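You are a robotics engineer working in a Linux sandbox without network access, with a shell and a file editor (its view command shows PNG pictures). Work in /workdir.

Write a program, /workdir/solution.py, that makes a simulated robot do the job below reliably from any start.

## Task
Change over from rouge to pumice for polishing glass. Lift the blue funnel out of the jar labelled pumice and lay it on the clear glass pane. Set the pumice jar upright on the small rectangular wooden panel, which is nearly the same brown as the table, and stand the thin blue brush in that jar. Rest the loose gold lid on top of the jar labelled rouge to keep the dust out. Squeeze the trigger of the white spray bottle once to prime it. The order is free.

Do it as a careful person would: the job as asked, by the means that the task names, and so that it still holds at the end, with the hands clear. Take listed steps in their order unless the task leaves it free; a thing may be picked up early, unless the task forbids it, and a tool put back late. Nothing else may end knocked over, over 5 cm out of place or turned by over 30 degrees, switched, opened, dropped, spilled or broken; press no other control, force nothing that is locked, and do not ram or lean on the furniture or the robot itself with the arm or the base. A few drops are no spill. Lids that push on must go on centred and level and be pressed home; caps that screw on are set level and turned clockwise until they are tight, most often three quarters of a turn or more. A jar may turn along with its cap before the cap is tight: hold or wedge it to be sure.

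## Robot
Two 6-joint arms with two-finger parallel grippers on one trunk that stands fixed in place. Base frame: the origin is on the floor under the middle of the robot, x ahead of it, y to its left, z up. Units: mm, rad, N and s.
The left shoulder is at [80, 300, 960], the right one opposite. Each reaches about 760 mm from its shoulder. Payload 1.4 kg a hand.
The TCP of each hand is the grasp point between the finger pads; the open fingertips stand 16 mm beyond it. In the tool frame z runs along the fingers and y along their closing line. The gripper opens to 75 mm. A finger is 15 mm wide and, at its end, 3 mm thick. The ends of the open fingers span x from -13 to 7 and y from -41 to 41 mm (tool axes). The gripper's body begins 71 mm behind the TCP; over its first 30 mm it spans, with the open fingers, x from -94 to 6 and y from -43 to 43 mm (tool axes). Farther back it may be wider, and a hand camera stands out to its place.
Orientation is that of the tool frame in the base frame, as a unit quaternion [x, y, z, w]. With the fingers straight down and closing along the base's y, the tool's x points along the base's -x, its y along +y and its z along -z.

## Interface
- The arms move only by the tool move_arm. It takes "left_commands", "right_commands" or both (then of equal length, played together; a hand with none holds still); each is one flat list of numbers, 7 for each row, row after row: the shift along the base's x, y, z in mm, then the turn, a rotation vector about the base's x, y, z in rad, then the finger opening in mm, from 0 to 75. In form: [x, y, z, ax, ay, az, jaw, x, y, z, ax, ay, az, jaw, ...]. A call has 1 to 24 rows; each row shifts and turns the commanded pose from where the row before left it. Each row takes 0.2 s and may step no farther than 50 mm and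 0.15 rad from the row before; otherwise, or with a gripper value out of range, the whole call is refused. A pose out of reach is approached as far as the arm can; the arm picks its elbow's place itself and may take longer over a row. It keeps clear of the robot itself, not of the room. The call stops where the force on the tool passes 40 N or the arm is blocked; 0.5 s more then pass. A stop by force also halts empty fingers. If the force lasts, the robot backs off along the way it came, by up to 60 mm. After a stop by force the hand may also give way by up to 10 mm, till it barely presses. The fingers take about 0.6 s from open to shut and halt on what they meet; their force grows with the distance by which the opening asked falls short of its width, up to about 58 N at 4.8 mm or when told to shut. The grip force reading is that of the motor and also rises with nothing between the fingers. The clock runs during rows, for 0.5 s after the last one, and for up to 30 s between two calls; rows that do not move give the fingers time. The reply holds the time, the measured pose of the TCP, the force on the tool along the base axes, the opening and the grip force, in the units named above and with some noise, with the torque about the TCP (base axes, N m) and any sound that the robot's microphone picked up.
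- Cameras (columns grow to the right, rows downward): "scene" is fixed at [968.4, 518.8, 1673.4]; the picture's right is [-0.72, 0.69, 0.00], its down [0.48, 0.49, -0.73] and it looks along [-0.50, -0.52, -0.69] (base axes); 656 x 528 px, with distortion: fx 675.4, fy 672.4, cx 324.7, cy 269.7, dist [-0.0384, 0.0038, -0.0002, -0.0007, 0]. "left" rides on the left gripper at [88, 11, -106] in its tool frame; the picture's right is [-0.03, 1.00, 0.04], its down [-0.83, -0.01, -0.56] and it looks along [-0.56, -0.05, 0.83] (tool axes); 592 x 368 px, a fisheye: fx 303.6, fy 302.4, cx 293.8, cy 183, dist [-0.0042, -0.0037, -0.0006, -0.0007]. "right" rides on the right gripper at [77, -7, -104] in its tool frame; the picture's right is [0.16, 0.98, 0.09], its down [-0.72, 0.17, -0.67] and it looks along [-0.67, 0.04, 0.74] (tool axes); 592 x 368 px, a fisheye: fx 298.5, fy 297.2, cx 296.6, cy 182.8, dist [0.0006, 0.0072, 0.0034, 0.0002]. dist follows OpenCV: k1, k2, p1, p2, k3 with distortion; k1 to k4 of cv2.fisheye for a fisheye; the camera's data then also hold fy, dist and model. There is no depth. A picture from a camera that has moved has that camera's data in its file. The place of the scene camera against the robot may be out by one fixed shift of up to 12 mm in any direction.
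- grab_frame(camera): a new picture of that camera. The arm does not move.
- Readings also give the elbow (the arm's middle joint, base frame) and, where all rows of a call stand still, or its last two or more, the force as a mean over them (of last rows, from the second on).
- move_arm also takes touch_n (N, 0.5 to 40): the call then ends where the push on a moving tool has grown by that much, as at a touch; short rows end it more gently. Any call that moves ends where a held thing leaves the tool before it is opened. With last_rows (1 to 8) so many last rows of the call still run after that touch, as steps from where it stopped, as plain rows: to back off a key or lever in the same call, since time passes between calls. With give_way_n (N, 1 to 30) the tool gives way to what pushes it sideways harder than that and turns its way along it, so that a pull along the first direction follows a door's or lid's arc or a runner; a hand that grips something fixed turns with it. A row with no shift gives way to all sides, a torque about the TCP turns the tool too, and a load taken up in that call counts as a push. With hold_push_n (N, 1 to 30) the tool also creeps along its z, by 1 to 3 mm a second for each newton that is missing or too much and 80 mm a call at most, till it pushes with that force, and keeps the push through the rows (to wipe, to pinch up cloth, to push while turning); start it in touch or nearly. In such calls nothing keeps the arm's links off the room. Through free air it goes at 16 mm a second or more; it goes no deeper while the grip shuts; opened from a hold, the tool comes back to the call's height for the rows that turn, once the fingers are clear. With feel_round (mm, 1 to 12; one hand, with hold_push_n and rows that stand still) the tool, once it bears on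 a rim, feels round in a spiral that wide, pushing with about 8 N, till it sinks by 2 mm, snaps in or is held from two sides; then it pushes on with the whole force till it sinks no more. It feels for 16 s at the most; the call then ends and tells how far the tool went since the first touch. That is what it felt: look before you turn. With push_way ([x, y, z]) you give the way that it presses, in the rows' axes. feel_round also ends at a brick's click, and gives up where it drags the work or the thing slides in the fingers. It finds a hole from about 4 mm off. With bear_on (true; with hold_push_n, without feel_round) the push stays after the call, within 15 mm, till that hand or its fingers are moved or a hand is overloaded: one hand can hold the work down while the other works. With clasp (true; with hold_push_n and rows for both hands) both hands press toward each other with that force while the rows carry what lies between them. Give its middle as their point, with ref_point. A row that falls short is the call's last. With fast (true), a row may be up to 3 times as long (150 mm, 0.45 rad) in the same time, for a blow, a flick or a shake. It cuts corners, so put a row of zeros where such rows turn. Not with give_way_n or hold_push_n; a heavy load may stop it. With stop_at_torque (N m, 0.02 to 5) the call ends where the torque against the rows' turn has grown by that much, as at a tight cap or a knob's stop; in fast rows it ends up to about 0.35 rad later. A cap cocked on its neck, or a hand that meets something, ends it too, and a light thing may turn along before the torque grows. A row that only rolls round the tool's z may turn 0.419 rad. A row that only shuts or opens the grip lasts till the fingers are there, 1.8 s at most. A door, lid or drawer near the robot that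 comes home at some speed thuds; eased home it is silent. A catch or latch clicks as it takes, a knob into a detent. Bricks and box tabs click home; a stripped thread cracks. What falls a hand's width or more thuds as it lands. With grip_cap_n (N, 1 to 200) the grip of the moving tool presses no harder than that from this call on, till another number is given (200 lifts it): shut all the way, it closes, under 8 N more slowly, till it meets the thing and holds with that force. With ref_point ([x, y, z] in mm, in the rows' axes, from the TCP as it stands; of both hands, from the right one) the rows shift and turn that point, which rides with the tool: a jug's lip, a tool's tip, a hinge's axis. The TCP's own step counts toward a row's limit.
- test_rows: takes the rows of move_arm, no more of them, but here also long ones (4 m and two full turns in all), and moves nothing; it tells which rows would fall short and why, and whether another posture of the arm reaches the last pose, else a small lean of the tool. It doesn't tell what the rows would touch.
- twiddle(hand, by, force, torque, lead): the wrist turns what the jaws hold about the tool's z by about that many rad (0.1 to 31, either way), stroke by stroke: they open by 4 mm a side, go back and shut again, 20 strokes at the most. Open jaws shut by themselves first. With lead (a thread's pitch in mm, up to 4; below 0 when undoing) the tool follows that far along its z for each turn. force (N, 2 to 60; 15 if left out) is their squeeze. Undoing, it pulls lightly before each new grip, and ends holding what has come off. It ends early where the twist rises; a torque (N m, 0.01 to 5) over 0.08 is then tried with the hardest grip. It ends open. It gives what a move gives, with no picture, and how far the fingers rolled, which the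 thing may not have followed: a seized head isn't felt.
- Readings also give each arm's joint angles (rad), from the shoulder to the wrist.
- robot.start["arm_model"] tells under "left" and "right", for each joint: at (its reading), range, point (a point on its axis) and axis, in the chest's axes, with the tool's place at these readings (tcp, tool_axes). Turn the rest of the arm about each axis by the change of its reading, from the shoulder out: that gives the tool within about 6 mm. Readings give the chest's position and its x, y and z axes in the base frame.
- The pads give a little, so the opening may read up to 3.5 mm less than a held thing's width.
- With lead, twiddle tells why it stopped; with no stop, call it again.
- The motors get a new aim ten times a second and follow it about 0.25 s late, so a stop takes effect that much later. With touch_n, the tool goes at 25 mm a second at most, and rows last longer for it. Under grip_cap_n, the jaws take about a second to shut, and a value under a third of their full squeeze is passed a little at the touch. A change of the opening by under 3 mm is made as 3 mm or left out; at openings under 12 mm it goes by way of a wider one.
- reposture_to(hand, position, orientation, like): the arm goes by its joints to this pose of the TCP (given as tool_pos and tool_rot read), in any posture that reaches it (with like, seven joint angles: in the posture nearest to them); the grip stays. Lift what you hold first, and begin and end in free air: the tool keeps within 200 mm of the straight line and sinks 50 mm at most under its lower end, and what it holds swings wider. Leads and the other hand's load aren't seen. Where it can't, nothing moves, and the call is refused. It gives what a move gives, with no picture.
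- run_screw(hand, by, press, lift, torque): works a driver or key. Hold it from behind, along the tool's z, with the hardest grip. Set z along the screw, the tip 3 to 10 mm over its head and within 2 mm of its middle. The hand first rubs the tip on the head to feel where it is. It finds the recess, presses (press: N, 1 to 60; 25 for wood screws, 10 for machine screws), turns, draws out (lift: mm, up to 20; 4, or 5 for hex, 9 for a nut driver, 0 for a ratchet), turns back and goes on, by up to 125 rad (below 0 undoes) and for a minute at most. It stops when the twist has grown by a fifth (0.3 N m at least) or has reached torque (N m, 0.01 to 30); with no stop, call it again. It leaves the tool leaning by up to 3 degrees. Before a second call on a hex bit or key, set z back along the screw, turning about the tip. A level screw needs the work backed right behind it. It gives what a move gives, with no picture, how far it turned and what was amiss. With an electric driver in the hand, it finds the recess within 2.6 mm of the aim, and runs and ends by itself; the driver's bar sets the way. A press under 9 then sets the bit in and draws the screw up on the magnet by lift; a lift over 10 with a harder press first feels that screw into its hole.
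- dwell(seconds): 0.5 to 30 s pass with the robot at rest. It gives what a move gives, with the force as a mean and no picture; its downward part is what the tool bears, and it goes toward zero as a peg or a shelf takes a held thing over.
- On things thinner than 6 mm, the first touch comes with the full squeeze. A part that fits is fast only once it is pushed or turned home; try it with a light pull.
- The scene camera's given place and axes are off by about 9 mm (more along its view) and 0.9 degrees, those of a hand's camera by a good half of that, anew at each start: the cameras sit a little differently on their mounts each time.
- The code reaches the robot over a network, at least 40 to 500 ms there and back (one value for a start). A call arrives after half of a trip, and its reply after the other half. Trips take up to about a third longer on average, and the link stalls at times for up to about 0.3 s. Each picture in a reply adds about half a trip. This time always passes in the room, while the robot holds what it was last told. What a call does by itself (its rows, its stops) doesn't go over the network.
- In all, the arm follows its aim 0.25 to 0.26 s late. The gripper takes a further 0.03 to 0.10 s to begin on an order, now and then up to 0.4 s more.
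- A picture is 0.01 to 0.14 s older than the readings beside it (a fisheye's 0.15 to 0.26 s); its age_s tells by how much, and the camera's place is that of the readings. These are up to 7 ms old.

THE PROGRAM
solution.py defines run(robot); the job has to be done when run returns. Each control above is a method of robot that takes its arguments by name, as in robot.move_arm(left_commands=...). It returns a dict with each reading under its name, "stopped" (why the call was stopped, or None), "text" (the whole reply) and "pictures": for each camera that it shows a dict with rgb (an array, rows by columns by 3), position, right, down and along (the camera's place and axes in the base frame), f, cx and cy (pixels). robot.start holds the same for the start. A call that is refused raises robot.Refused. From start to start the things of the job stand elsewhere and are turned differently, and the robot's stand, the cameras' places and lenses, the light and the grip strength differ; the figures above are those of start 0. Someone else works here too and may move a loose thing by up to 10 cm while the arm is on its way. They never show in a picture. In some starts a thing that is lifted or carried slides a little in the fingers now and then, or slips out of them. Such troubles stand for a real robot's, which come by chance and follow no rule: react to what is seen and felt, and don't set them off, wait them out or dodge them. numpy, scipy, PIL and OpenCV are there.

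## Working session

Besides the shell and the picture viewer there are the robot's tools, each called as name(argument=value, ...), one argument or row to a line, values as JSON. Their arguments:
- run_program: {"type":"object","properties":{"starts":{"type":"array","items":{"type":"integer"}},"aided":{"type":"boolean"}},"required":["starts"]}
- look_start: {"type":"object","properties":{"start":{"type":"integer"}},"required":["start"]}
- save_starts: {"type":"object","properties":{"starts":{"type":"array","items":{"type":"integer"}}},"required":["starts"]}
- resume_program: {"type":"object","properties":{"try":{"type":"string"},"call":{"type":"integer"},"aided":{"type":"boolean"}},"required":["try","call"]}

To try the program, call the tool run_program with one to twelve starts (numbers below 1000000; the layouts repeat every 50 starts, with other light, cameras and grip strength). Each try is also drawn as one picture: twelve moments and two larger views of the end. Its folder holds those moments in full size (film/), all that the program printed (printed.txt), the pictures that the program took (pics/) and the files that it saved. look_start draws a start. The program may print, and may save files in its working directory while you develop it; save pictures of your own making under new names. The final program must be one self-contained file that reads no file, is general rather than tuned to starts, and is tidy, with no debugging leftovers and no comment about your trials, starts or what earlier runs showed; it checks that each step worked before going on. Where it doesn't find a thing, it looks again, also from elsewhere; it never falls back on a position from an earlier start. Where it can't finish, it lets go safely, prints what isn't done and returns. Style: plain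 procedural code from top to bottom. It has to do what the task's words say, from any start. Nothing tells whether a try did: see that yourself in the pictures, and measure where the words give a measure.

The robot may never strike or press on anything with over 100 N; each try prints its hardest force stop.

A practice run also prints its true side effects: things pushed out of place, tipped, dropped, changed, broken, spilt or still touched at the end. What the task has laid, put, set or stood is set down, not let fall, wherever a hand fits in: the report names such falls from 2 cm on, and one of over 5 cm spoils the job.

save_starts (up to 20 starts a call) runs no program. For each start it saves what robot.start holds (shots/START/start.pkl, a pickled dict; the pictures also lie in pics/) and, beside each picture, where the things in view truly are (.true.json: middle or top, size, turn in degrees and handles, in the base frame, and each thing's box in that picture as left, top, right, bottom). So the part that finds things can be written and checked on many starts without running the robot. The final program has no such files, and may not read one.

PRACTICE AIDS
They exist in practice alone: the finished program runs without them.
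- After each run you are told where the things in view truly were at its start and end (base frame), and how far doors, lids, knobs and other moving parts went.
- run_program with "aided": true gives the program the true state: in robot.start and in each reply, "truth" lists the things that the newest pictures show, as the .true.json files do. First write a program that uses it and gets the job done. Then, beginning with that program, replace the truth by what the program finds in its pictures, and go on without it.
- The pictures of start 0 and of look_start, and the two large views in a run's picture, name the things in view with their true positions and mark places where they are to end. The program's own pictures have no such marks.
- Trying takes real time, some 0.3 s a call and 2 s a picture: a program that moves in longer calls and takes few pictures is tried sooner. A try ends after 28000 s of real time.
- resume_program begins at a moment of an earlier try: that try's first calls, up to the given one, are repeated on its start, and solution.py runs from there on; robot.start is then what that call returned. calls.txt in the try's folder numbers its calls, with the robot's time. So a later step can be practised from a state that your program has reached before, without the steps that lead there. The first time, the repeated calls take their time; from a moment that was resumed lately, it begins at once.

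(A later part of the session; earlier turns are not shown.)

```bash
cd /workdir && cat src/c_vision.py
```

```text
# ---------------------------------------------------------------- the estimate
# A thing has ten entries: its place, a small turn, its size and its nominal turn. They count from the table top,
# or from the tool while it is held. An arm's play has seven: the slack in its yaw, and a shift and a turn of the tool.
# The play changes with each move, so every recent picture keeps its own. A belief pairs all entries and their covariance.

ARM_DOUBT = np.r_[np.radians([0.5, 0.15, 0.35, 3, 2.1, 1.8, 0.25, 0.45, 1.6]), 3, 3, 3, np.radians([0.35, 0.35, 0.2])]
PLAY_DOUBT = np.array([0.003, 0.7, 0.7, 0.7, 0.0015, 0.0015, 0.0015])
RECENT = 20
DOUBTS = {'table': [20], 'scene': [8, 8, 11, 0.013, 0.013, 0.013], 'left arm': ARM_DOUBT, 'right arm': ARM_DOUBT,
          **{f'{key} play': PLAY_DOUBT for key in (*HANDS, *range(RECENT))},
          **{hand: [4.5, 4.5, 4.5, 0.006, 0.006, 0.006] for hand in HANDS}, **{name: [0] * 10 for name in SHAPES}}
ENDS = np.cumsum([len(doubt) for doubt in DOUBTS.values()])
ENTRIES = {key: np.arange(end - len(DOUBTS[key]), end) for key, end in zip(DOUBTS, ENDS)}
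USUAL_SAG = np.radians([0.35, 0.25, 1.5])
TABLE_UNDER_CHEST = 80
SEEN = 0.4
FLAT = ('pane', 'panel')
LYING = pose(4.7 * UP, (0, np.pi / 2, 0))
FIRST_RESTS = {'funnel': pose(25 * UP), 'brush': LYING}
LOOSE_RESTS = {'funnel': [pose(2 * UP), pose(55.2 * UP, (0, 1.983, 0))], 'brush': [LYING],
               'lid': [pose()], 'pumice jar': [pose(), pose((-40, 0, 28), (0, np.pi / 2, 0))]}
STACKED_RESTS = [('funnel', 'pumice jar', pose(25 * UP)), ('lid', 'rouge jar', pose(69 * UP)),
                 ('pumice jar', 'panel', pose(9 * UP)), ('brush', 'pumice jar', pose((25, 0, 114), (0, 0.445, 0))),
                 ('brush', 'pumice jar', pose((25, 0, 114), (0, 0.445 - np.pi, 0)))]
HEADINGS = {'bottle': np.arange(0, 360, 18), 'brush': np.arange(0, 360, 5),
            'pane': np.arange(0, 180, 6), 'panel': np.arange(0, 180, 6)}


def first_belief(chest):
    x = np.zeros(ENDS[-1])
    x[0] = chest[2] - TABLE_UNDER_CHEST
    for hand in HANDS:
        x[ENTRIES[hand + ' arm'][6:9]] = USUAL_SAG
    return x, np.diag(np.concatenate(list(DOUBTS.values())) ** 2)


def believe(belief, name, place, doubt):
    """The belief with one thing put anew at a place."""
    x, cov, at = belief[0].copy(), belief[1].copy(), ENTRIES[name]
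    x[at] = np.r_[place[:3, 3], 0, 0, 0, 0, Rotation.from_matrix(place[:3, :3]).as_rotvec()]
    cov[at] = cov[:, at] = 0
    cov[at[:7], at[:7]] = np.r_[doubt, 0.008] ** 2
    return x, cov


def loosen(w, name, doubt):
    at = ENTRIES[name][:len(doubt)]
    w.belief[1][at, at] += np.square(doubt)


def stir_play(w, hand, distance):
    """Forgets the more of an arm's play the farther it has moved."""
    (x, cov), at, kept = w.belief, ENTRIES[w.plays[hand]], np.exp(-(1 + distance) / 25)
    x[at] *= kept
    cov[at] *= kept
    cov[:, at] *= kept
    cov[at, at] += (1 - kept ** 2) * PLAY_DOUBT ** 2


def keep_play(w, hand):
    """Copies an arm's present play for a picture. Gives the key of the copy."""
    w.pictures_taken += 1
    key = f'{w.pictures_taken % RECENT} play'
    (x, cov), copy, present = w.belief, ENTRIES[key], ENTRIES[w.plays[hand]]
    x[copy] = x[present]
    cov[copy] = cov[present]
    cov[:, copy] = cov[:, present]
    return key


def true_tool(w, x, hand, joints, play=np.zeros(7)):
    offsets, foot = arm_errors(w.arms[hand], x[ENTRIES[hand + ' arm']], joints)
    offsets[0] += play[0]
    return foot @ forward(w.arms[hand], joints + offsets) @ pose(play[1:4], play[4:])


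def own_place(x, name):
    entries = x[ENTRIES[name]]
    return pose(entries[:3], entries[3:6]) @ pose(turn=entries[7:])


def true_place(w, x, name, moment):
    """The pose of a thing or of a hand at the moment of a picture, or at present if the moment is w."""
    if name in HANDS:
        return true_tool(w, x, name, moment.joints[name], x[ENTRIES[moment.plays[name]]])
    if name in w.held:
        return true_place(w, x, w.held[name], moment) @ own_place(x, name)
    return pose(x[0] * UP) @ own_place(x, name)


def where(w, name):
    return true_place(w, w.belief[0], name, w)


def table_height(w):
    return w.belief[0][0]


def true_camera(w, x, picture):
    errors = x[ENTRIES[picture.camera]]
    mount = w.mounts[picture.camera] @ pose(errors[:3], errors[3:])
    return true_place(w, x, picture.camera, picture) @ mount if picture.camera in HANDS else mount


def seen_from(w, x, picture, name):
    """What takes the points of a thing to the camera's frame."""
    size = 1 if name in HANDS else 1 + x[ENTRIES[name][6]]
    return np.linalg.inv(true_camera(w, x, picture)) @ true_place(w, x, name, picture) * [size, size, size, 1]


def arm_balls(w, hand, joints, gap):
    """Balls (x, y, z, radius) that cover a hand and its arm. The first six cover the ends of the fingers."""
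    balls = np.array([[x, side * (gap / 2 + y), z, radius] for x, y, z, radius in [
        (-2, 2, 8, 8), (-3, 3, -6, 10), (-16, 3, -8, 8), (-5, 6, -24, 13), (-24, 6, -26, 11), (-7, 11, -50, 17),
        (-36, 10, -52, 17), (-62, 8, -66, 15), (-82, 6, -74, 16)] for side in (-1, 1)]
        + [[-44, 0, -100, 44], [-44, 0, -130, 34], [-44, 0, -165, 36], [-10, 38, -80, 20], [-10, -38, -80, 20],
           [-10, 0, -82, 19], [-76, 38, -80, 20], [-76, -38, -80, 20], [55, 0, -112, 14], [25, 0, -116, 14],
           [*carry(w.mounts[hand], [0, 0, -8]), 19]])
    tool = true_tool(w, w.belief[0], hand, joints)
    balls[:, :3] = carry(tool, balls[:, :3])
    elbow, fore, wrist = skeleton(w.arms[hand], joints)
    motor = wrist + 62 * np.cross(unit(wrist - fore), [-np.sin(joints[0]), np.cos(joints[0]), 0])
    return np.r_[balls, np.c_[np.r_[[motor], np.linspace(fore, elbow, 5)], np.full(6, 42)]]


# ---------------------------------------------------------------- pictures

def given_camera(data):
    camera = pose(data['position'])
    camera[:3, :3] = Rotation.from_matrix(np.c_[data['right'], data['down'], data['along']]).as_matrix()
    return camera


def take_picture(w, camera, reply=None):
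    data = (reply or w.robot.grab_frame(camera=camera))['pictures'][camera]
    plays = dict(w.plays)
    if camera in HANDS:
        w.joints[camera] = inverse(w.arms[camera], given_camera(data) @ np.linalg.inv(w.mounts[camera]))
        plays[camera] = keep_play(w, camera)
    rgb = cv2.GaussianBlur(np.float32(data['rgb']), (0, 0), 0.6)
    channels = np.dstack([1.3 * np.log(rgb @ np.float32([0.3, 0.59, 0.11]) + 40), np.diff(np.log(rgb + 14))])
    return SimpleNamespace(camera=camera, joints=dict(w.joints), plays=plays, gaps=dict(w.gaps),
                           channels=channels, maps={}, focal=np.float32([data['f'], data.get('fy', data['f'])]),
                           centre=np.float32([data['cx'], data['cy']]), last=np.array(rgb.shape[1::-1]) - 1,
                           dist=np.float32(data.get('dist', [0] * 5)), fisheye=data.get('model') == 'fisheye')


def project(picture, points):
    """Pixels of points that are given in the camera's frame."""
    x, y, z, k = points[..., 0], points[..., 1], points[..., 2], picture.dist
    if picture.fisheye:
        r = np.sqrt(x * x + y * y) + 1e-6
        angle = np.arctan2(r, z)
        s = angle * angle
        scale = angle * (1 + s * (k[0] + s * (k[1] + s * (k[2] + s * k[3]))) * (s < 2)) / r
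        x, y = x * scale, y * scale
    else:
        x, y = np.clip(x / np.maximum(z, 1), -1, 1), np.clip(y / np.maximum(z, 1), -1, 1)
        s = x * x + y * y
        scale = 1 + s * (k[0] + s * (k[1] + s * k[4])) + 2 * (k[2] * y + k[3] * x)
        x, y = x * scale + k[3] * s, y * scale + k[2] * s
    return np.stack([x * picture.focal[0] + picture.centre[0], y * picture.focal[1] + picture.centre[1]], -1)


def nearest_pixel(picture, pixels):
    return tuple(np.clip(pixels[..., i] + 0.5, 0, picture.last[i]).astype(np.int32) for i in (1, 0))


def hidden_part(w, x, picture, name=None):
    """A mask of where the picture's rim, the robot or, given a thing's name, other things hide the view."""
    to_camera = np.linalg.inv(true_camera(w, x, picture))
    mask = np.pad(np.zeros(picture.last[::-1] - 3, np.uint8), 2, constant_values=1)
    clouds = []
    for hand in HANDS:
        if hand != picture.camera:
            balls = arm_balls(w, hand, picture.joints[hand], picture.gaps[hand])
            round_ = unit([p for p in product((-1, 0, 1), repeat=3) if any(p)])
            clouds += [carry(to_camera, ball[:3] + ball[3] * round_) for ball in balls]
        elif hand != name:
            finger = np.array([(7, 0, 17), (7, 4, 17), (-6, 0, 17), (-20, 0, 0), (9, 23, -50), (9, 24, -66),
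                               (-75, 0, -66), (-75, 24, -66), (9, 0, -66)]) + [0, picture.gaps[hand] / 2 + 0.5, 0]
            palm = list(product((8, -90), (-60, -30, 0, 30, 60), (-60, -100)))
            clouds += [carry(seen_from(w, x, picture, hand), part) for part in (finger, finger * [1, -1, 1], palm)]
    if name in SHAPES:
        views = {other: seen_from(w, x, picture, other) for other in {name, *w.known}}
        depths = {other: length(carry(view, SHAPES[other].middle)) + 1e4 * (other in (*FLAT, 'brush'))
                  for other, view in views.items()}
        clouds += [carry(views[other], part) for other in views for part in SHAPES[other].parts
                   if depths[other] < min(depths[name], 1e4)]
    for cloud in clouds:
        if cloud[:, 2].min() > 0:
            cv2.fillConvexPoly(mask, cv2.convexHull(np.int32(project(picture, cloud) + 0.5)), 1)
    return cv2.dilate(mask, np.ones((5, 5))) > 0


def outline(picture, edges, view, hidden=None):
    """The samples of a shape that show as edges, with their pixels and outward normals."""
    to_eye = np.linalg.inv(view)[:3, 3] - edges[:, :3]
    first, second = np.einsum('ij,ij->i', to_eye, edges[:, 6:9]) > 0, np.einsum('ij,ij->i', to_eye, edges[:, 9:12]) > 0
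    folds = first & second & (edges[:, 13] != UNSEEN)
    shown = folds | (first != second)
    edges, folds = edges[shown], folds[shown]
    outward = edges[:, 9:12] + np.where(folds, -1, 1)[:, None] * edges[:, 6:9]
    pixels, along, out = project(picture, carry(view, edges[:, :3] + np.array([0 * outward, edges[:, 3:6], outward]) / 10))
    normals = unit((along - pixels)[:, ::-1] * [1, -1])
    normals *= np.sign((normals * (out - pixels)).sum(1))[:, None]
    weights = np.minimum(10 * length(along - pixels), 6) / 6
    clear = np.ones(len(edges), bool) if hidden is None else ~hidden[nearest_pixel(picture, pixels)]
    return SimpleNamespace(points=edges[clear, :3], pixels=pixels[clear], normals=normals[clear], weights=weights[clear],
                           kinds=np.where(folds, edges[:, 13], edges[:, 12]).astype(int)[clear],
                           share=weights[clear].sum() / (weights.sum() + 1e-9))


def colour_fit(kinds, channels):
    return 0.3 + 0.7 / (1 + np.exp(-np.clip((kinds[..., 4:6] * channels[..., 1:]).sum(-1) + kinds[..., 6], -9, 9)))


def edge_maps(w, picture, kind):
    """For each of 16 directions, how strong an edge of this kind lies near each pixel."""
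    if kind not in picture.maps:
        gx, gy = (cv2.Sobel(picture.channels, -1, *order, scale=0.25) for order in ((1, 0), (0, 1)))
        light_x, light_y = gx[..., 0] * EDGE_KINDS[kind, 0], gy[..., 0] * EDGE_KINDS[kind, 0]
        tint_x, tint_y = gx @ EDGE_KINDS[kind, 1:4], gy @ EDGE_KINDS[kind, 1:4]
        colour = 255 * cv2.dilate(colour_fit(EDGE_KINDS[kind], picture.channels), np.ones((3, 3)))
        maps = []
        for c, s in np.float32([(np.cos(a), np.sin(a)) for a in np.arange(16) * np.pi / 8]):
            step = (np.abs(light_x * c + light_y * s) - np.abs(light_x * s - light_y * c)
                    - tint_x * c - tint_y * s - np.abs(tint_x * s - tint_y * c) / 2)
            step = np.maximum(step, 0) ** 2
            maps.append(cv2.blur(cv2.dilate(np.uint8(colour * step / (step + 0.01)), np.ones((5, 5))), (3, 3)))
        picture.maps[kind] = np.where(hidden_part(w, w.belief[0], picture), np.uint8(70), maps)
    return picture.maps[kind]


def match(w, picture, line, view, shifts, samples):
    """How well the outline lies on edges, from 0 to 1, for each shift of the thing in the camera's frame."""
    total = np.cumsum(line.weights)
    chosen = np.searchsorted(total, (np.arange(samples) + 0.5) / samples * total[-1])
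    points = np.float32(carry(view, line.points[chosen]))[:, None] + np.float32(shifts)
    rows, columns = nearest_pixel(picture, project(picture, points))
    directions = np.round(bearing(line.normals[chosen].T) * 8 / np.pi).astype(int) % 16
    score = np.zeros(len(shifts))
    for kind in set(line.kinds[chosen]):
        own = line.kinds[chosen] == kind
        score += edge_maps(w, picture, kind)[directions[own, None], rows[own], columns[own]].sum(0)
    return score / (255 * samples)


def nearest_edges(picture, line, reach):
    """How far along its normal the best edge lies from each sample of the outline, and how distinct it is."""
    steps = np.arange(-reach - 1, reach + 1.1, 0.5)
    across = (line.normals[:, ::-1] * [1, -1])[:, None]
    centres = line.pixels[:, None] + line.normals[:, None] * steps[:, None]
    values = sum(cv2.remap(picture.channels, np.float32(centres + side * across), None, cv2.INTER_LINEAR,
                           borderMode=cv2.BORDER_REPLICATE) for side in (-1.2, 0, 1.2)) / 3
    change, kinds = values[:, :-4] - values[:, 4:], EDGE_KINDS[line.kinds][:, None]
    edge = np.maximum(kinds[..., 0] * np.abs(change[..., 0]) + (kinds[..., 1:4] * change).sum(-1), 0)
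    before, here, after, steps = edge[:, :-2], edge[:, 1:-1], edge[:, 2:], steps[3:-3]
    peaks = here * ((here >= before) & (here > after))
    best = np.arange(len(edge)), (peaks / (peaks + 0.15) * np.exp(-(steps / reach) ** 2)).argmax(1)
    fine = np.clip((before - after)[best] / np.minimum((before - 2 * here + after)[best], -1e-6), -1, 1) / 4
    colour = colour_fit(kinds[:, 0], values[best])
    return steps[best[1]] + fine, colour * peaks[best] ** 2 / (peaks[best] ** 2 + 0.01)


def edge_equations(picture, line, view, reach):
    """Normal equations for the twelve numbers of the view, and the share of the outline that lies on edges."""
    offsets, distinct = nearest_edges(picture, line, reach)
    points = carry(view, line.points)
    slopes = ((project(picture, points + 0.01 * np.eye(3)[:, None]) - line.pixels) * line.normals).sum(-1).T * 100
    noise = np.hypot(0.8, EDGE_KINDS[line.kinds, 7] * length(slopes))
    scale = np.maximum(noise, reach / 3.5)
    weights = line.weights * distinct / (scale ** 2 + offsets ** 2)
    # The last four columns are errors of this one sighting: a shift of the thing and a swelling of its outline.
    rows = np.c_[(slopes[:, :, None] * np.c_[line.points, np.ones(len(points))][:, None]).reshape(-1, 12),
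                 slopes * (0.3 + 0.0012 * length(view[:3, 3])), np.full(len(points), 0.3)]
    matrix, vector = rows.T @ (rows * weights[:, None]), rows.T @ (offsets * weights)
    gain = matrix[:12, 12:] @ np.linalg.inv(matrix[12:, 12:] + np.eye(4))
    score = (line.weights * distinct) @ np.exp(-(offsets / noise) ** 2 / 4) / line.weights.sum()
    return matrix[:12, :12] - gain @ matrix[12:, :12], vector[:12] - gain @ vector[12:], score


def likely_shifts(w, picture, line, view, view_cov):
    """Searches as far as the thing's place is in doubt for the few shifts at which its outline matches best."""
    centre = np.kron(np.eye(3), np.r_[line.points.mean(0), 1])
    middle = carry(view, line.points.mean(0))
    cov = centre @ view_cov @ centre.T + np.eye(3) * (1.5 + 0.003 * length(middle)) ** 2
    axes = np.linalg.svd(middle[None])[2]
    motion = project(picture, carry(view, line.points) + axes[:, None]) - line.pixels
    steps = 1.5 / np.sqrt(np.mean((motion * line.normals).sum(-1) ** 2 + 0.1 * length(motion) ** 2, axis=1))
    counts = np.minimum(3.5 * np.sqrt(np.diag(axes @ cov @ axes.T)) / steps + 0.5, [12, 30, 30]).astype(int)
    shifts = (np.indices(2 * counts + 1).reshape(3, -1).T - counts) * steps @ axes
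    surprise = ((shifts @ np.linalg.inv(cov)) * shifts).sum(1)
    shifts, surprise = shifts[surprise < 16], surprise[surprise < 16]
    scores = match(w, picture, line, view, shifts, 70) - 0.006 * surprise
    enough, chosen = scores.max() - 0.12, []
    while len(chosen) < 4 and scores.max() > enough:
        chosen.append(shifts[scores.argmax()])
        scores[length((shifts - chosen[-1]) @ axes.T / steps) < 2.5] = -1
    return chosen


def sight(w, belief, picture, name):
    """Fits a thing, or a hand's own fingers, to a picture.

    Gives the belief after it, how well the outline matched and what share of the outline is in view.
    """
    prior, cov = belief
    edges = finger_edges(picture.gaps[name]) if name in HANDS else SHAPES[name].edges
    hidden = hidden_part(w, prior, picture, name)
    first_view = seen_from(w, prior, picture, name)
    line = outline(picture, edges, first_view, hidden)
    if line.share < 0.25 or len(line.points) < 12:
        return belief, 0, 0
    hands = {picture.camera, w.held.get(name)} & set(HANDS)
    keys = {'table', name, picture.camera, *(hand + ' arm' for hand in hands), *(picture.plays[hand] for hand in hands)}
    slopes = np.zeros((12, len(prior)))
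    for i in np.concatenate([ENTRIES[key] for key in keys]):
        nudged = prior + 1e-5 * (np.arange(len(prior)) == i)
        slopes[:, i] = (seen_from(w, nudged, picture, name) - first_view)[:3].ravel() * 1e5
    view_cov = slopes @ cov @ slopes.T
    best = belief, 0, line.share
    for shift in likely_shifts(w, picture, line, first_view, view_cov):
        x, expected, view = prior, first_view, pose(shift) @ first_view
        for reach in (7, 6, 5, 4, 3, 3, 3):
            line = outline(picture, edges, view, hidden)
            if line.share < 0.2 or len(line.points) < 10:
                break
            matrix, vector, score = edge_equations(picture, line, view, reach)
            damping = np.linalg.inv(np.eye(12) + matrix @ view_cov)
            pull = damping @ (vector + matrix @ ((view - expected)[:3].ravel() + slopes @ (x - prior)))
            x = prior + cov @ (slopes.T @ pull)
            view = expected = seen_from(w, x, picture, name)
        else:
            score -= 0.006 * max(pull @ view_cov @ pull - 6, 0)
            if score > best[1]:
                shrink = cov @ slopes.T @ damping @ matrix @ (slopes @ cov)
                best = (x, cov - (shrink + shrink.T) / 2), score, line.share
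    return best


def candidates(w, picture, name, rest, centre, radius):
    """The few places round a centre at which a thing, resting in a given way, best matches one picture."""
    to_camera = np.linalg.inv(true_camera(w, w.belief[0], picture)) @ pose(table_height(w) * UP)
    within = np.c_[(np.indices((14, 14)).reshape(2, -1).T - 6.5) * (5 if radius else 0.5), np.zeros(196)]
    found = []
    for tile in product(np.arange(-10, 11) * 70, np.arange(-10, 11) * 70, [0]):
        spot = np.r_[centre[:2], 0] + tile
        from_arm = min(length((spot - arm.base)[:2]) for arm in w.arms.values())
        if length(tile) > radius or spot[0] < 280 or from_arm > (850 if name in (*FLAT, 'funnel') else 720):
            continue
        pixel = project(picture, carry(to_camera, spot + carry(rest, SHAPES[name].middle)))
        if np.any(np.abs(pixel - picture.centre) > picture.centre + 40):
            continue
        for heading in np.radians(headings(name, rest)):
            place = pose(spot, heading * UP) @ rest
            line = outline(picture, SHAPES[name].edges, to_camera @ place)
            if len(line.points):
                scores = match(w, picture, line, to_camera @ place, within @ to_camera[:3, :3].T, 45)
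                found.append((scores.max(), pose(within[scores.argmax()]) @ place))
    places = []
    for _, place in sorted(found, key=lambda entry: -entry[0]):
        if len(places) < 4 and all(length(difference(place, other) * [1, 1, 1, 15, 15, 15]) > 25 for other in places):
            places.append(place)
    return places


def rests(w, name, centre, radius):
    """The ways in which a thing may rest, each with the centre and the radius of the area where it may do so."""
    if name not in w.handled:
        return [(FIRST_RESTS.get(name, pose()), centre, radius)]
    return ([(rest, centre, radius) for rest in LOOSE_RESTS[name]]
            + [(rest, where(w, under)[:2, 3], 0) for thing, under, rest in STACKED_RESTS
               if thing == name and under in w.known])


def headings(name, rest):
    return HEADINGS.get(name, [0] if abs(rest[2, 2]) > 0.99 else np.arange(0, 360, 10))


def weigh(w, belief, pictures, name):
    """Fits a thing to several pictures. Gives the belief after it and how far they speak for or against it."""
    support = 0
    for picture in pictures:
        fitted, score, share = sight(w, belief, picture, name)
        support += share * max(score - SEEN, -0.2)
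        if score > SEEN:
            belief = fitted
        if support < -0.25:
            break
    return belief, support


def locate(w, pictures, name, centre, radius, to_beat):
    """Searches pictures for a thing, and takes the best place if its support beats a given one. Gives the support."""
    best, best_support = None, to_beat
    twins = [where(w, other)[:2, 3] for other in w.known if {other, name} == {'rouge jar', 'pumice jar'}]
    for picture, (rest, *area) in product(pictures, rests(w, name, centre, radius)):
        lean, height = (0.04, 3) if name in ('funnel', *w.handled) else (0.003, 0.3)
        aside = 12 if area[1] else 3
        doubt = [aside, aside, height, lean, lean, 0.15 * (len(headings(name, rest)) > 1)]
        for place in candidates(w, picture, name, rest, *area):
            in_order = sorted(pictures, key=lambda other: other is not picture)
            belief, support = weigh(w, believe(w.belief, name, place, doubt), in_order, name)
            DEBUG('cand', name, belief, support)
            if support > best_support and all(length(own_place(belief[0], name)[:2, 3] - twin) > 40 for twin in twins):
                best, best_support = belief, support
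    if best is None:
        return 0
    w.belief = best
    w.known.add(name)
    return best_support
```

```bash
cd /workdir && cat src/e_look.py src/z_dev.py src/zz_fault.py sm.sh ed.py; ls runs | tail -8
```

```text
# ---------------------------------------------------------------- looking

DRAWN_IN_VIEWS = [([-0.1, -0.03, 1.27, 1.72, 0, 0], 75), ([-0.55, -0.12, 1.1, 1.72, 0, 0], 75)]
FARTHER_VIEWS = [([0.15, 0.38, 0.62, 1.72, 0, 1.2], 14), ([-0.75, 0.15, 0.8, 1.72, 0.2, -0.7], 14),
                 ([0.35, 0.1, 0.8, 1.72, 0, 0.5], 14), ([-0.35, 0.35, 0.5, 1.7, 0, 0], 75)]
TABLE_MIDDLE = np.array([580, 0])
GONE = -0.12


def pictures_from(w, views):
    """Takes each free hand to the views that it can get to, for a picture from each."""
    pictures = []
    for hand in HANDS:
        if hand not in w.held.values():
            for joints, opening in views:
                if travel(w, hand, mirrored(hand, joints), opening):
                    pictures.append(take_picture(w, hand))
            if views is not DRAWN_IN_VIEWS:
                park(w, hand)
    return pictures


def survey(w):
    """Finds how the cameras sit and where the things are: first the tall ones, from a safe distance."""
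    pictures = [take_picture(w, 'scene', w.robot.start)]
    for hand in HANDS:
        nudge(w, hand, np.r_[max(table_height(w) + 130 - where(w, hand)[2, 3], 0) * UP, 0, 0, 0], pace=35)
    pictures = pictures_from(w, DRAWN_IN_VIEWS) + pictures
    for hand in HANDS:
        w.belief = weigh(w, w.belief, [picture for picture in pictures if picture.camera == hand], hand)[0]
    for name in ('funnel', 'bottle'):
        locate(w, pictures, name, TABLE_MIDDLE, 700, 0.3)
    for views, to_beat in ((FARTHER_VIEWS[:1], 0.9), (FARTHER_VIEWS[1:], 0.4)):
        missing = [name for name in SHAPES if name not in {*w.known, 'pumice jar'}]
        if missing:
            more = pictures_from(w, views) + [take_picture(w, 'scene')]
            for name in sorted(w.known):
                w.belief = weigh(w, w.belief, more, name)[0]
            pictures += more
        for name in missing:
            support = locate(w, pictures, name, TABLE_MIDDLE, 700, to_beat)
            DEBUG('found', name, support)


def update(w, cameras, wanted=()):
    """Follows the things in new pictures, and searches round any that is wanted or seems gone. Gives their support."""
    pictures, supports = [take_picture(w, camera) for camera in cameras], {}
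    for name in sorted(w.known, key=lambda name: (name in wanted, name in w.held, name)):
        if name in w.held:
            loosen(w, name, [2.5, 0.3, 2.5, 0.02, 0.08, 0.02])
        elif name in wanted:
            loosen(w, name, [1, 1])
        belief, support = weigh(w, w.belief, pictures, name)
        elsewhere = name not in w.held and (name in wanted or support < GONE) and locate(
            w, pictures, name, where(w, name)[:2, 3], 110, max(support + 0.1 * len(pictures), 0.2))
        if not elsewhere and support > 0:
            w.belief = belief
        supports[name] = elsewhere or support
        DEBUG('update', name, support, elsewhere, wanted)
    DEBUG('updated', pictures)
    return supports


def search(w, name):
    """Looks for a thing that is not where it was: from the fixed camera and the hands, then from elsewhere."""
    last_place = where(w, name)[:2, 3]
    pictures = [take_picture(w, camera) for camera in ('scene', *HANDS)]
    for views, *area, to_beat in (((), last_place, 220, 0.45), (DRAWN_IN_VIEWS, TABLE_MIDDLE, 700, 0.7),
                                  (FARTHER_VIEWS, TABLE_MIDDLE, 700, 0.4)):
        if views:
            pictures += pictures_from(w, views) + [take_picture(w, 'scene')]
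        support = locate(w, pictures, name, *area, to_beat)
        DEBUG('found', name, support)
        DEBUG('updated', pictures)
        if support:
            return
    raise RuntimeError(f'the {name} is not found')


def still_there(w, hand, name, tolerance=np.inf, enough=0.02):
    """Looks at a thing, first with a hand's camera. Tells whether it is within the tolerance of where it was."""
    before = carry(where(w, name), SHAPES[name].middle)
    if update(w, [hand], [name])[name] < enough and update(w, ['scene'], [name])[name] < 0.05:
        search(w, name)
    return length(carry(where(w, name), SHAPES[name].middle) - before) < tolerance




# ---- development wrapper
import pickle as _pk, time as _time, traceback as _tb
_D = SimpleNamespace(w=None, log=[], lines=[], truth={}, upd=[], hook=None, replay=False, snaps={}, seen={}, t0=_time.process_time())
_TN = {'funnel': 'funnel', 'rouge jar': 'jar of rouge', 'pumice jar': 'jar of pumice', 'lid': 'lid', 'brush': 'art brush', 'pane': 'spare glass pane', 'panel': 'spare floor panel', 'bottle': 'spray bottle'}
def _f(v):
    if isinstance(v, np.ndarray): return '[' + ' '.join(('%.1f' if abs(x) >= 1 else '%.2f') % x for x in v.ravel()) + ']'
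    if isinstance(v, (float, np.floating)): return '%.2f' % v
    return str(v)
def _say(*a):
    if _D.upd: _D.lines.append('      saw ' + ', '.join(_D.upd)); _D.upd.clear()
    if a: _D.lines.append('%3d ' % (len(_D.log) - 1) + ' '.join(_f(x) for x in a))
def DEBUG(kind, *a):
    w = _D.w
    if _D.hook: _D.hook(kind, *a)
    if kind == 'wake': _D.w = a[0]
    elif kind in ('cand', 'travel'):
        if kind == 'travel' and a[1] > 4000: _say(kind, *a)
    elif kind == 'picture': w.robot.grab_frame(camera=a[0], extra=True)
    elif kind == 'update':
        n, s, moved, wanted = a
        if n in wanted or n in w.held: _D.upd.append('%s %.2f %s%s' % (n.upper(), s, _f(own_place(w.belief[0], n)[:3, 3]), ' MOVED %.2f' % moved if moved else ''))
        elif s < -0.03 or moved: _D.upd.append('%s %.2f%s' % (n, s, ' MOVED %.2f %s' % (moved, _f(where(w, n)[:3, 3])) if moved else ''))
    elif kind == 'updated':
        for p in a[0]:
            _D.snaps[p.index] = dict(x=w.belief[0].copy(), known=set(w.known), held=dict(w.held), joints=p.joints, plays=p.plays, gaps=p.gaps, handled=set(w.handled))
            if p.camera in HANDS and len(a[0]) == 1: _D.upd.append('play ' + _f(np.round(w.belief[0][ENTRIES[p.plays[p.camera]]] * [1e3, 1, 1, 1, 1e3, 1e3, 1e3], 1)).replace('0 ', ' '))
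    elif kind == 'ease':
        t = {t['name']: t for t in _D.log[-1][2].get('truth', [])}; u = ' '.join(x for x in _D.upd if not x.startswith('LID')); _D.upd.clear()
        _say('ease', a[0], 'tilt %.1f' % np.degrees(length(where(w, 'lid')[:2, 2])), *(['true', (np.array(t['jar of rouge']['centre']) - t['lid']['centre'] + [0, 0, 38]).astype(int).tolist(), t['lid']['tilt']] if {'lid', 'jar of rouge'} <= set(t) else []), u)
    elif kind == 'in place':
        if _D.seen.get(a[0]) != _f(np.round(a[1] / 3)) and length(a[1]) < 70: _say(kind, *a)
        _D.seen[a[0]] = _f(np.round(a[1] / 3))
    elif kind == 'found': _say(kind, *a, own_place(w.belief[0], a[0])[:3, 3])
    elif kind == 'grip': _say(kind, a[0], a[2], *([a[1][0], joints_for(w, *a[1][:2]), *[difference(where(w, a[0]), m @ where(w, a[0])) for m in a[1][2:] if m is not None]] if a[1][0] else []))
    else: _say(kind, *a)
class _Rec:
    def __init__(s, robot): s.r = robot; s.start = robot.start; s.Refused = robot.Refused; _D.log.append(('start', {}, robot.start))
    def __getattr__(s, n):
        def call(**k):
            _say()
            extra = k.pop('extra', False)
            r = getattr(s.r, n)(**k, **({'extra': extra} if _D.replay and n == 'grab_frame' else {})); _D.log.append((n, dict(k, extra=extra), r)); return r
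        return call
_run = run
_take = take_picture
def take_picture(w, camera, reply=None):
    p = _take(w, camera, reply); p.index = 0 if reply else len(_D.log) - 1
    return p
def run(robot):
    _D.log.clear(); _D.lines.clear()
    try: _run(_Rec(robot))
    except Exception: _say(_tb.format_exc()); print(_tb.format_exc()[-400:])
    finally:
        _say('end cpu', _time.process_time() - _D.t0)
        if not _D.replay:
            with open('dbg.log.json', 'w') as f: f.write('\n'.join(_D.lines) + '\n')
            with open('dbg.txt', 'w') as f: f.write('\n'.join(_D.lines) + '\n')
            slim = [(n, k, dict(r, pictures={c: dict(p, rgb=None) for c, p in r.get('pictures', {}).items()})) for n, k, r in _D.log]
            with open('log.pkl', 'wb') as f: _pk.dump(slim, f)
            with open('snaps.pkl', 'wb') as f: _pk.dump(_D.snaps, f)

# ---- practice only: drops each thing once on purpose, to exercise the recovery
_FAULTS = ['lid', 'funnel', 'pumice jar', 'brush']
def _fault(kind, *a):
    if kind == 'line up' and a[0] in _FAULTS:
        _FAULTS.remove(a[0]); w = _D.w; hand = w.held[a[0]]; rng = np.random.default_rng(int(w.belief[0][0] * 1e4))
        part = rng.uniform(0, 0.6); _say('FAULT', a[0], part)
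        if a[0] == 'funnel': part = rng.choice([0, 0.8])
        nudge(w, hand, np.r_[part * a[1][:2] * (0.5 if a[0] in ('lid', 'brush') else 1), 10, 0, 0, 0])
        if a[0] == 'pumice jar':
            t = where(w, hand); nudge(w, hand, np.r_[0, 0, 15, t[:3, 2] * rng.choice([-1.6, 1.6])]); nudge(w, hand, np.r_[0, 0, 0, t[:3, 1] * rng.uniform(0, 0.3)])
        follow(w, hand, [], 75, still=3); nudge(w, hand, np.r_[0, 0, 30, 0, 0, 0]); follow(w, hand, [], 0, still=3)
        raise RuntimeError('FAULT ' + a[0])
_D.hook = _fault
# short summary of dev runs: bash sm.sh 013
for d in runs/$1_start*; do echo "== $d $(cat $d/printed.txt | tr '\n' ';' | cut -c1-300)"; sed 's/,\? play \[[^]]*\]//' $d/dbg.txt | grep -E "trouble|MOVED|short|Error|travel|found [a-z ]* 0(\.[0-8]| )" | cut -c1-150 | head -${2:-8}; grep -E "seated|shut bottle|end cpu" $d/dbg.txt | awk '{printf "%s %s; ", $3, $NF}'; echo "ease $(grep -c ease $d/dbg.txt)"; done
def sub(f,*pairs):
    f='/workdir/src/'+f; s=open(f).read()
    for a,b in zip(pairs[::2],pairs[1::2]):
        assert s.count(a)==1,(s.count(a),a)
        s=s.replace(a,b)
    open(f,'w').write(s)
def fn(f,name,new):
    import re
    f='/workdir/src/'+f; s=open(f).read()
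    m=re.search(r'^def %s\(.*?(?=^\S|\Z)'%name,s,re.S|re.M); assert m,name
    open(f,'w').write(s[:m.start()]+(new.strip('\n')+'\n\n\n' if new else '')+s[m.end():])
014_start18
014_start19
014_start51
014_start54
015_start0
015_start13
015_start5
015_start54
```

```bash
cd /workdir && sed 's/,\? play \[[^]]*\]//' runs/015_start5/dbg.txt | grep -v "^      saw" | cut -c1-190 | sed -n '1,140p' | grep -v " ease "
```

```text
 17 found rouge jar 2.25 [401.1 -113.9 -0.05]
 17 found lid 2.89 [406.5 -250.8 0.06]
 17 found brush 2.97 [382.9 250.0 4.7]
 17 found pane 1.65 [697.4 137.7 -0.05]
 17 found panel 2.26 [507.1 322.7 -0.03]
 17 grip lid 0.00 right [0.13 0.19 1.7 0.88 -0.00 0.01]
 27 lower [8.3 7.7 4.1 3.8 0.54]
 28 shut lid 46.20
 30 FAULT lid 0.53
 34 trouble FAULT lid
 41 found lid 0.68 [406.5 -215.8 0.74]
 41 grip lid 0.16 right [0.22 0.00 2.1 0.44 0.00 0.02]
 58 lower [11.4 7.9 6.3 5.7 3.1 0.22]
 59 shut lid 46.20
 61 line up lid [-1.7 100.8 54.2 -0.01 0.00 0.26]
 63 line up lid [1.5 2.3 -12.2 0.01 0.03 -0.00]
 99 line up lid [3.6 2.0 1.9 0.05 -0.13 0.00]
101 line up lid [0.54 0.30 -9.5 0.01 0.00 0.00]
155 line up lid [0.06 1.4 0.72 -0.00 -0.02 0.00]
156 line up lid [-0.32 1.9 1.2 -0.00 -0.02 0.00]
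219 lower [5.7 3.4 1.9 1.8 1.9]
219 seated lid 1.90
223 in place lid [-0.71 -0.21 1.6] 0.01
223 grip bottle 0.01 right [0.12 0.15 1.9 -0.42 0.30 0.04]
236 shut bottle 51.80
241 grip funnel 0.01 left [-0.50 0.14 1.7 0.12 -0.04 0.01]
252 shut funnel 15.90
254 FAULT funnel 0.39
258 trouble FAULT funnel
266 found funnel 0.56 [501.7 51.3 27.1]
266 grip funnel 0.03 left [-0.47 0.15 1.7 0.13 -0.07 0.02]
277 shut funnel 15.70
279 line up funnel [194.7 82.5 -73.0 0.12 -0.02 0.27]
284 line up funnel [4.2 -0.34 -13.3 0.00 0.00 0.00]
296 lower [16.5 15.8 7.6 5.5 5.0 4.5 4.1 3.9 3.2 3.3 3.1 3.0]
296 seated funnel 2.97
300 in place funnel [8.6 -1.3 1.7] 0.01
300 grip pumice jar 0.14 left [-0.50 0.39 1.6 0.34 -0.04 0.01]
308 shut pumice jar 55.40
310 FAULT pumice jar 0.39
317 trouble FAULT pumice jar
324 found pumice jar 0 [520.0 112.1 0.00]
333 found pumice jar 0.98 [475.2 -109.3 25.4]
333 grip pumice jar 6.76 left [-0.74 0.98 0.48 1.1 0.08 -0.64] [-103.7 163.4 0.00 0.00 -0.00 1.0]
345 shut pumice jar 55.60
355 glide short left [14.2 -13.1 30.6 -0.05 -0.07 0.00]
355 trouble the left hand does not get to its aim
356 trouble the left hand does not reach the panel
368 glide short left [2.4 -2.4 9.7 -0.02 -0.02 -0.00]
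368 lower [-0.25]
379 in place lid [-0.24 0.40 1.5] 0.01
379 in place funnel [7.9 -1.4 0.07] 0.00
379 grip pumice jar 5.90 left [-0.73 0.94 0.56 1.0 0.07 -0.63] [-100.8 118.7 0.00 0.00 -0.00 1.0]
395 shut pumice jar 55.40
405 glide short left [9.9 -8.7 28.5 -0.05 -0.06 0.00]
405 trouble the left hand does not get to its aim
406 trouble the left hand does not reach the panel
407 trouble the left hand does not reach the panel
422 lower [8.6 8.4 11.7 13.4 13.5 12.3 8.0 4.6 4.7 0.50 0.28 0.37 0.46 0.24]
429 in place funnel [8.0 -1.4 -0.12] 0.00
429 grip pumice jar 6.32 left [-0.73 0.96 0.51 1.1 0.07 -0.63] [-103.2 121.4 0.00 -0.00 0.00 1.0]
439 shut pumice jar 55.40
449 glide short left [13.6 -11.3 30.3 -0.05 -0.06 -0.00]
449 trouble the left hand does not get to its aim
450 trouble the left hand does not reach the panel
451 trouble the left hand does not reach the panel
461 lower [14.6 12.3 0.75 0.65 0.23 0.21 0.20 -0.02]
```

```bash
cd /workdir && sed 's/,\? play \[[^]]*\]//' runs/015_start0/dbg.txt | grep -v "^      saw" | cut -c1-190 | grep -v " ease " | head -60; cat tr.py tt.py
```

```text
 17 found rouge jar 1.94 [515.2 -154.9 -0.02]
 17 found lid 2.66 [467.3 -292.0 0.05]
 17 found brush 2.69 [418.2 261.2 4.6]
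 17 found pane 0.95 [732.6 20.9 -0.07]
 17 found panel 2.07 [582.6 261.4 -0.23]
 17 grip lid 0.08 right [0.02 0.31 1.6 0.74 -0.02 0.03]
 31 lower [11.4 11.3 11.3 8.0 6.1 4.1 1.8]
 32 shut lid 46.60
 34 FAULT lid 0.55
 38 trouble FAULT lid
 46 found lid 0.89 [437.4 -258.0 0.68]
 46 grip lid 0.08 right [0.10 0.20 1.8 0.71 -0.02 0.02]
 61 lower [8.9 8.6 7.3 5.3 4.6 2.4 0.37]
 62 shut lid 46.20
 64 line up lid [81.5 104.1 53.4 -0.01 0.00 0.21]
 66 line up lid [-1.6 3.4 -14.1 0.00 0.02 0.00]
126 line up lid [0.34 -2.4 0.03 0.00 -0.01 -0.00]
127 line up lid [0.64 -2.0 0.16 -0.00 -0.01 -0.00]
168 line up lid [0.58 -0.29 1.2 0.01 -0.01 -0.00]
169 line up lid [0.76 0.59 1.6 0.00 -0.01 0.00]
214 line up lid [1.4 1.4 1.6 0.01 -0.02 0.00]
215 line up lid [2.0 0.70 1.8 0.00 -0.01 -0.00]
258 line up lid [1.0 -0.15 2.2 0.00 -0.01 -0.00]
259 line up lid [1.1 0.59 2.4 0.00 -0.01 -0.00]
302 line up lid [-0.66 1.1 -2.0 0.01 -0.01 -0.00]
303 line up lid [0.68 0.64 -1.5 -0.02 0.04 -0.00]
353 line up lid [-0.37 -1.8 1.3 0.00 0.01 0.00]
354 line up lid [-0.04 -0.69 1.8 0.00 0.00 0.00]
397 seated lid 10.03
401 in place lid [1.7 -0.05 9.0] 0.04
401 trouble the lid is not in its place
401 grip lid 0.73 right [0.30 0.54 0.98 1.1 -0.02 0.03]
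416 lower [9.6 8.1 6.0 4.4 2.6 0.71]
417 shut lid 46.10
418 line up lid [-0.27 0.85 -21.6 0.02 -0.02 -0.00]
421 line up lid [0.42 -1.6 -1.4 -0.02 0.01 -0.00]
466 line up lid [-0.28 -0.50 -0.84 -0.00 -0.01 0.01]
467 line up lid [0.07 0.15 -0.76 -0.00 -0.01 0.01]
508 line up lid [-0.94 -1.1 -2.2 0.01 -0.03 -0.00]
511 line up lid [0.14 0.01 -0.64 0.00 0.00 0.00]
554 line up lid [1.2 -0.76 -0.66 0.00 -0.02 -0.00]
555 line up lid [1.2 -0.65 -0.43 0.00 -0.02 -0.00]
606 line up lid [1.6 -0.92 -1.8 0.01 -0.02 -0.00]
607 line up lid [1.7 -0.59 -1.7 0.01 -0.02 -0.00]
648 line up lid [1.1 -0.42 -2.9 0.00 -0.02 0.00]
649 line up lid [0.66 -0.67 -2.5 0.00 -0.02 0.00]
692 line up lid [0.47 -0.48 -1.7 0.01 -0.03 0.00]
693 line up lid [0.47 -0.97 -1.6 0.01 -0.03 0.00]
740 seated lid 10.16
744 in place lid [3.6 1.1 9.3] 0.02
744 trouble the lid is not in its place
744 grip bottle 0.00 right [0.19 0.37 1.6 -0.34 -0.63 0.02]
754 shut bottle 51.40
760 grip funnel 0.57 left [-0.54 0.46 1.5 -0.24 0.02 0.02]
771 shut funnel 15.80
773 FAULT funnel 0.21
777 trouble FAULT funnel
786 found funnel 0.48 [570.2 -2.6 25.2]
786 grip funnel 0.50 left [-0.55 0.46 1.5 -0.24 0.02 0.00]
794 shut funnel 15.80
import sys,pickle,numpy as np
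np.set_printoptions(precision=3,suppress=True,linewidth=220)
L=pickle.load(open(sys.argv[1]+'/log.pkl','rb')); a,b=map(int,sys.argv[2:4]); h=sys.argv[4]; names=sys.argv[5:]
for i in range(a,min(b+1,len(L))):
    n,k,r=L[i]; s='%d %s %.1f '%(i,n[:4],r.get('clock',-1))
    if h+'_commands' in k:
        c=np.array(k[h+'_commands']).reshape(-1,7); s+='%d rows %s '%(len(c),np.round(c[:,:3].sum(0),1))
    if h+'_tool_pos' in r: s+='pos %s F %s gap %.1f q %s'%(r[h+'_tool_pos'],r[h+'_contact_force'],r[h+'_finger_gap'],np.array(r[h+'_joint angles'])[[0,1,3,4,5,6]])
    for c,p in r.get('pictures',{}).items(): s+=' %s age %.2f at %s'%(c,p.get('age_s',-1),np.round(p['position'],1))
    for t in r.get('truth',[]) if n!='move_arm' else []:
        if any(x==t['name'] for x in names): s+=' %s %s %s'%(t['name'],t.get('centre'),(t.get('yaw'),t.get('tilt')))
    if r.get('stopped'): s+=' STOP '+r['stopped']
    print(s)
# truth changes of named things over a run
import sys,pickle
L=pickle.load(open(sys.argv[1]+'/log.pkl','rb'))
for n in sys.argv[2:]:
    last=None; out=[]
    for i,(_,k,r) in enumerate(L):
        for t in r.get('truth',[]):
            if t['name']==n and r.get('pictures'):
                v=(*map(int,t['centre']),t.get('yaw'),t.get('tilt'))
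                if v!=last: out.append('%d:%s'%(i,v))
                last=v
    print(n,' '.join(out))
```

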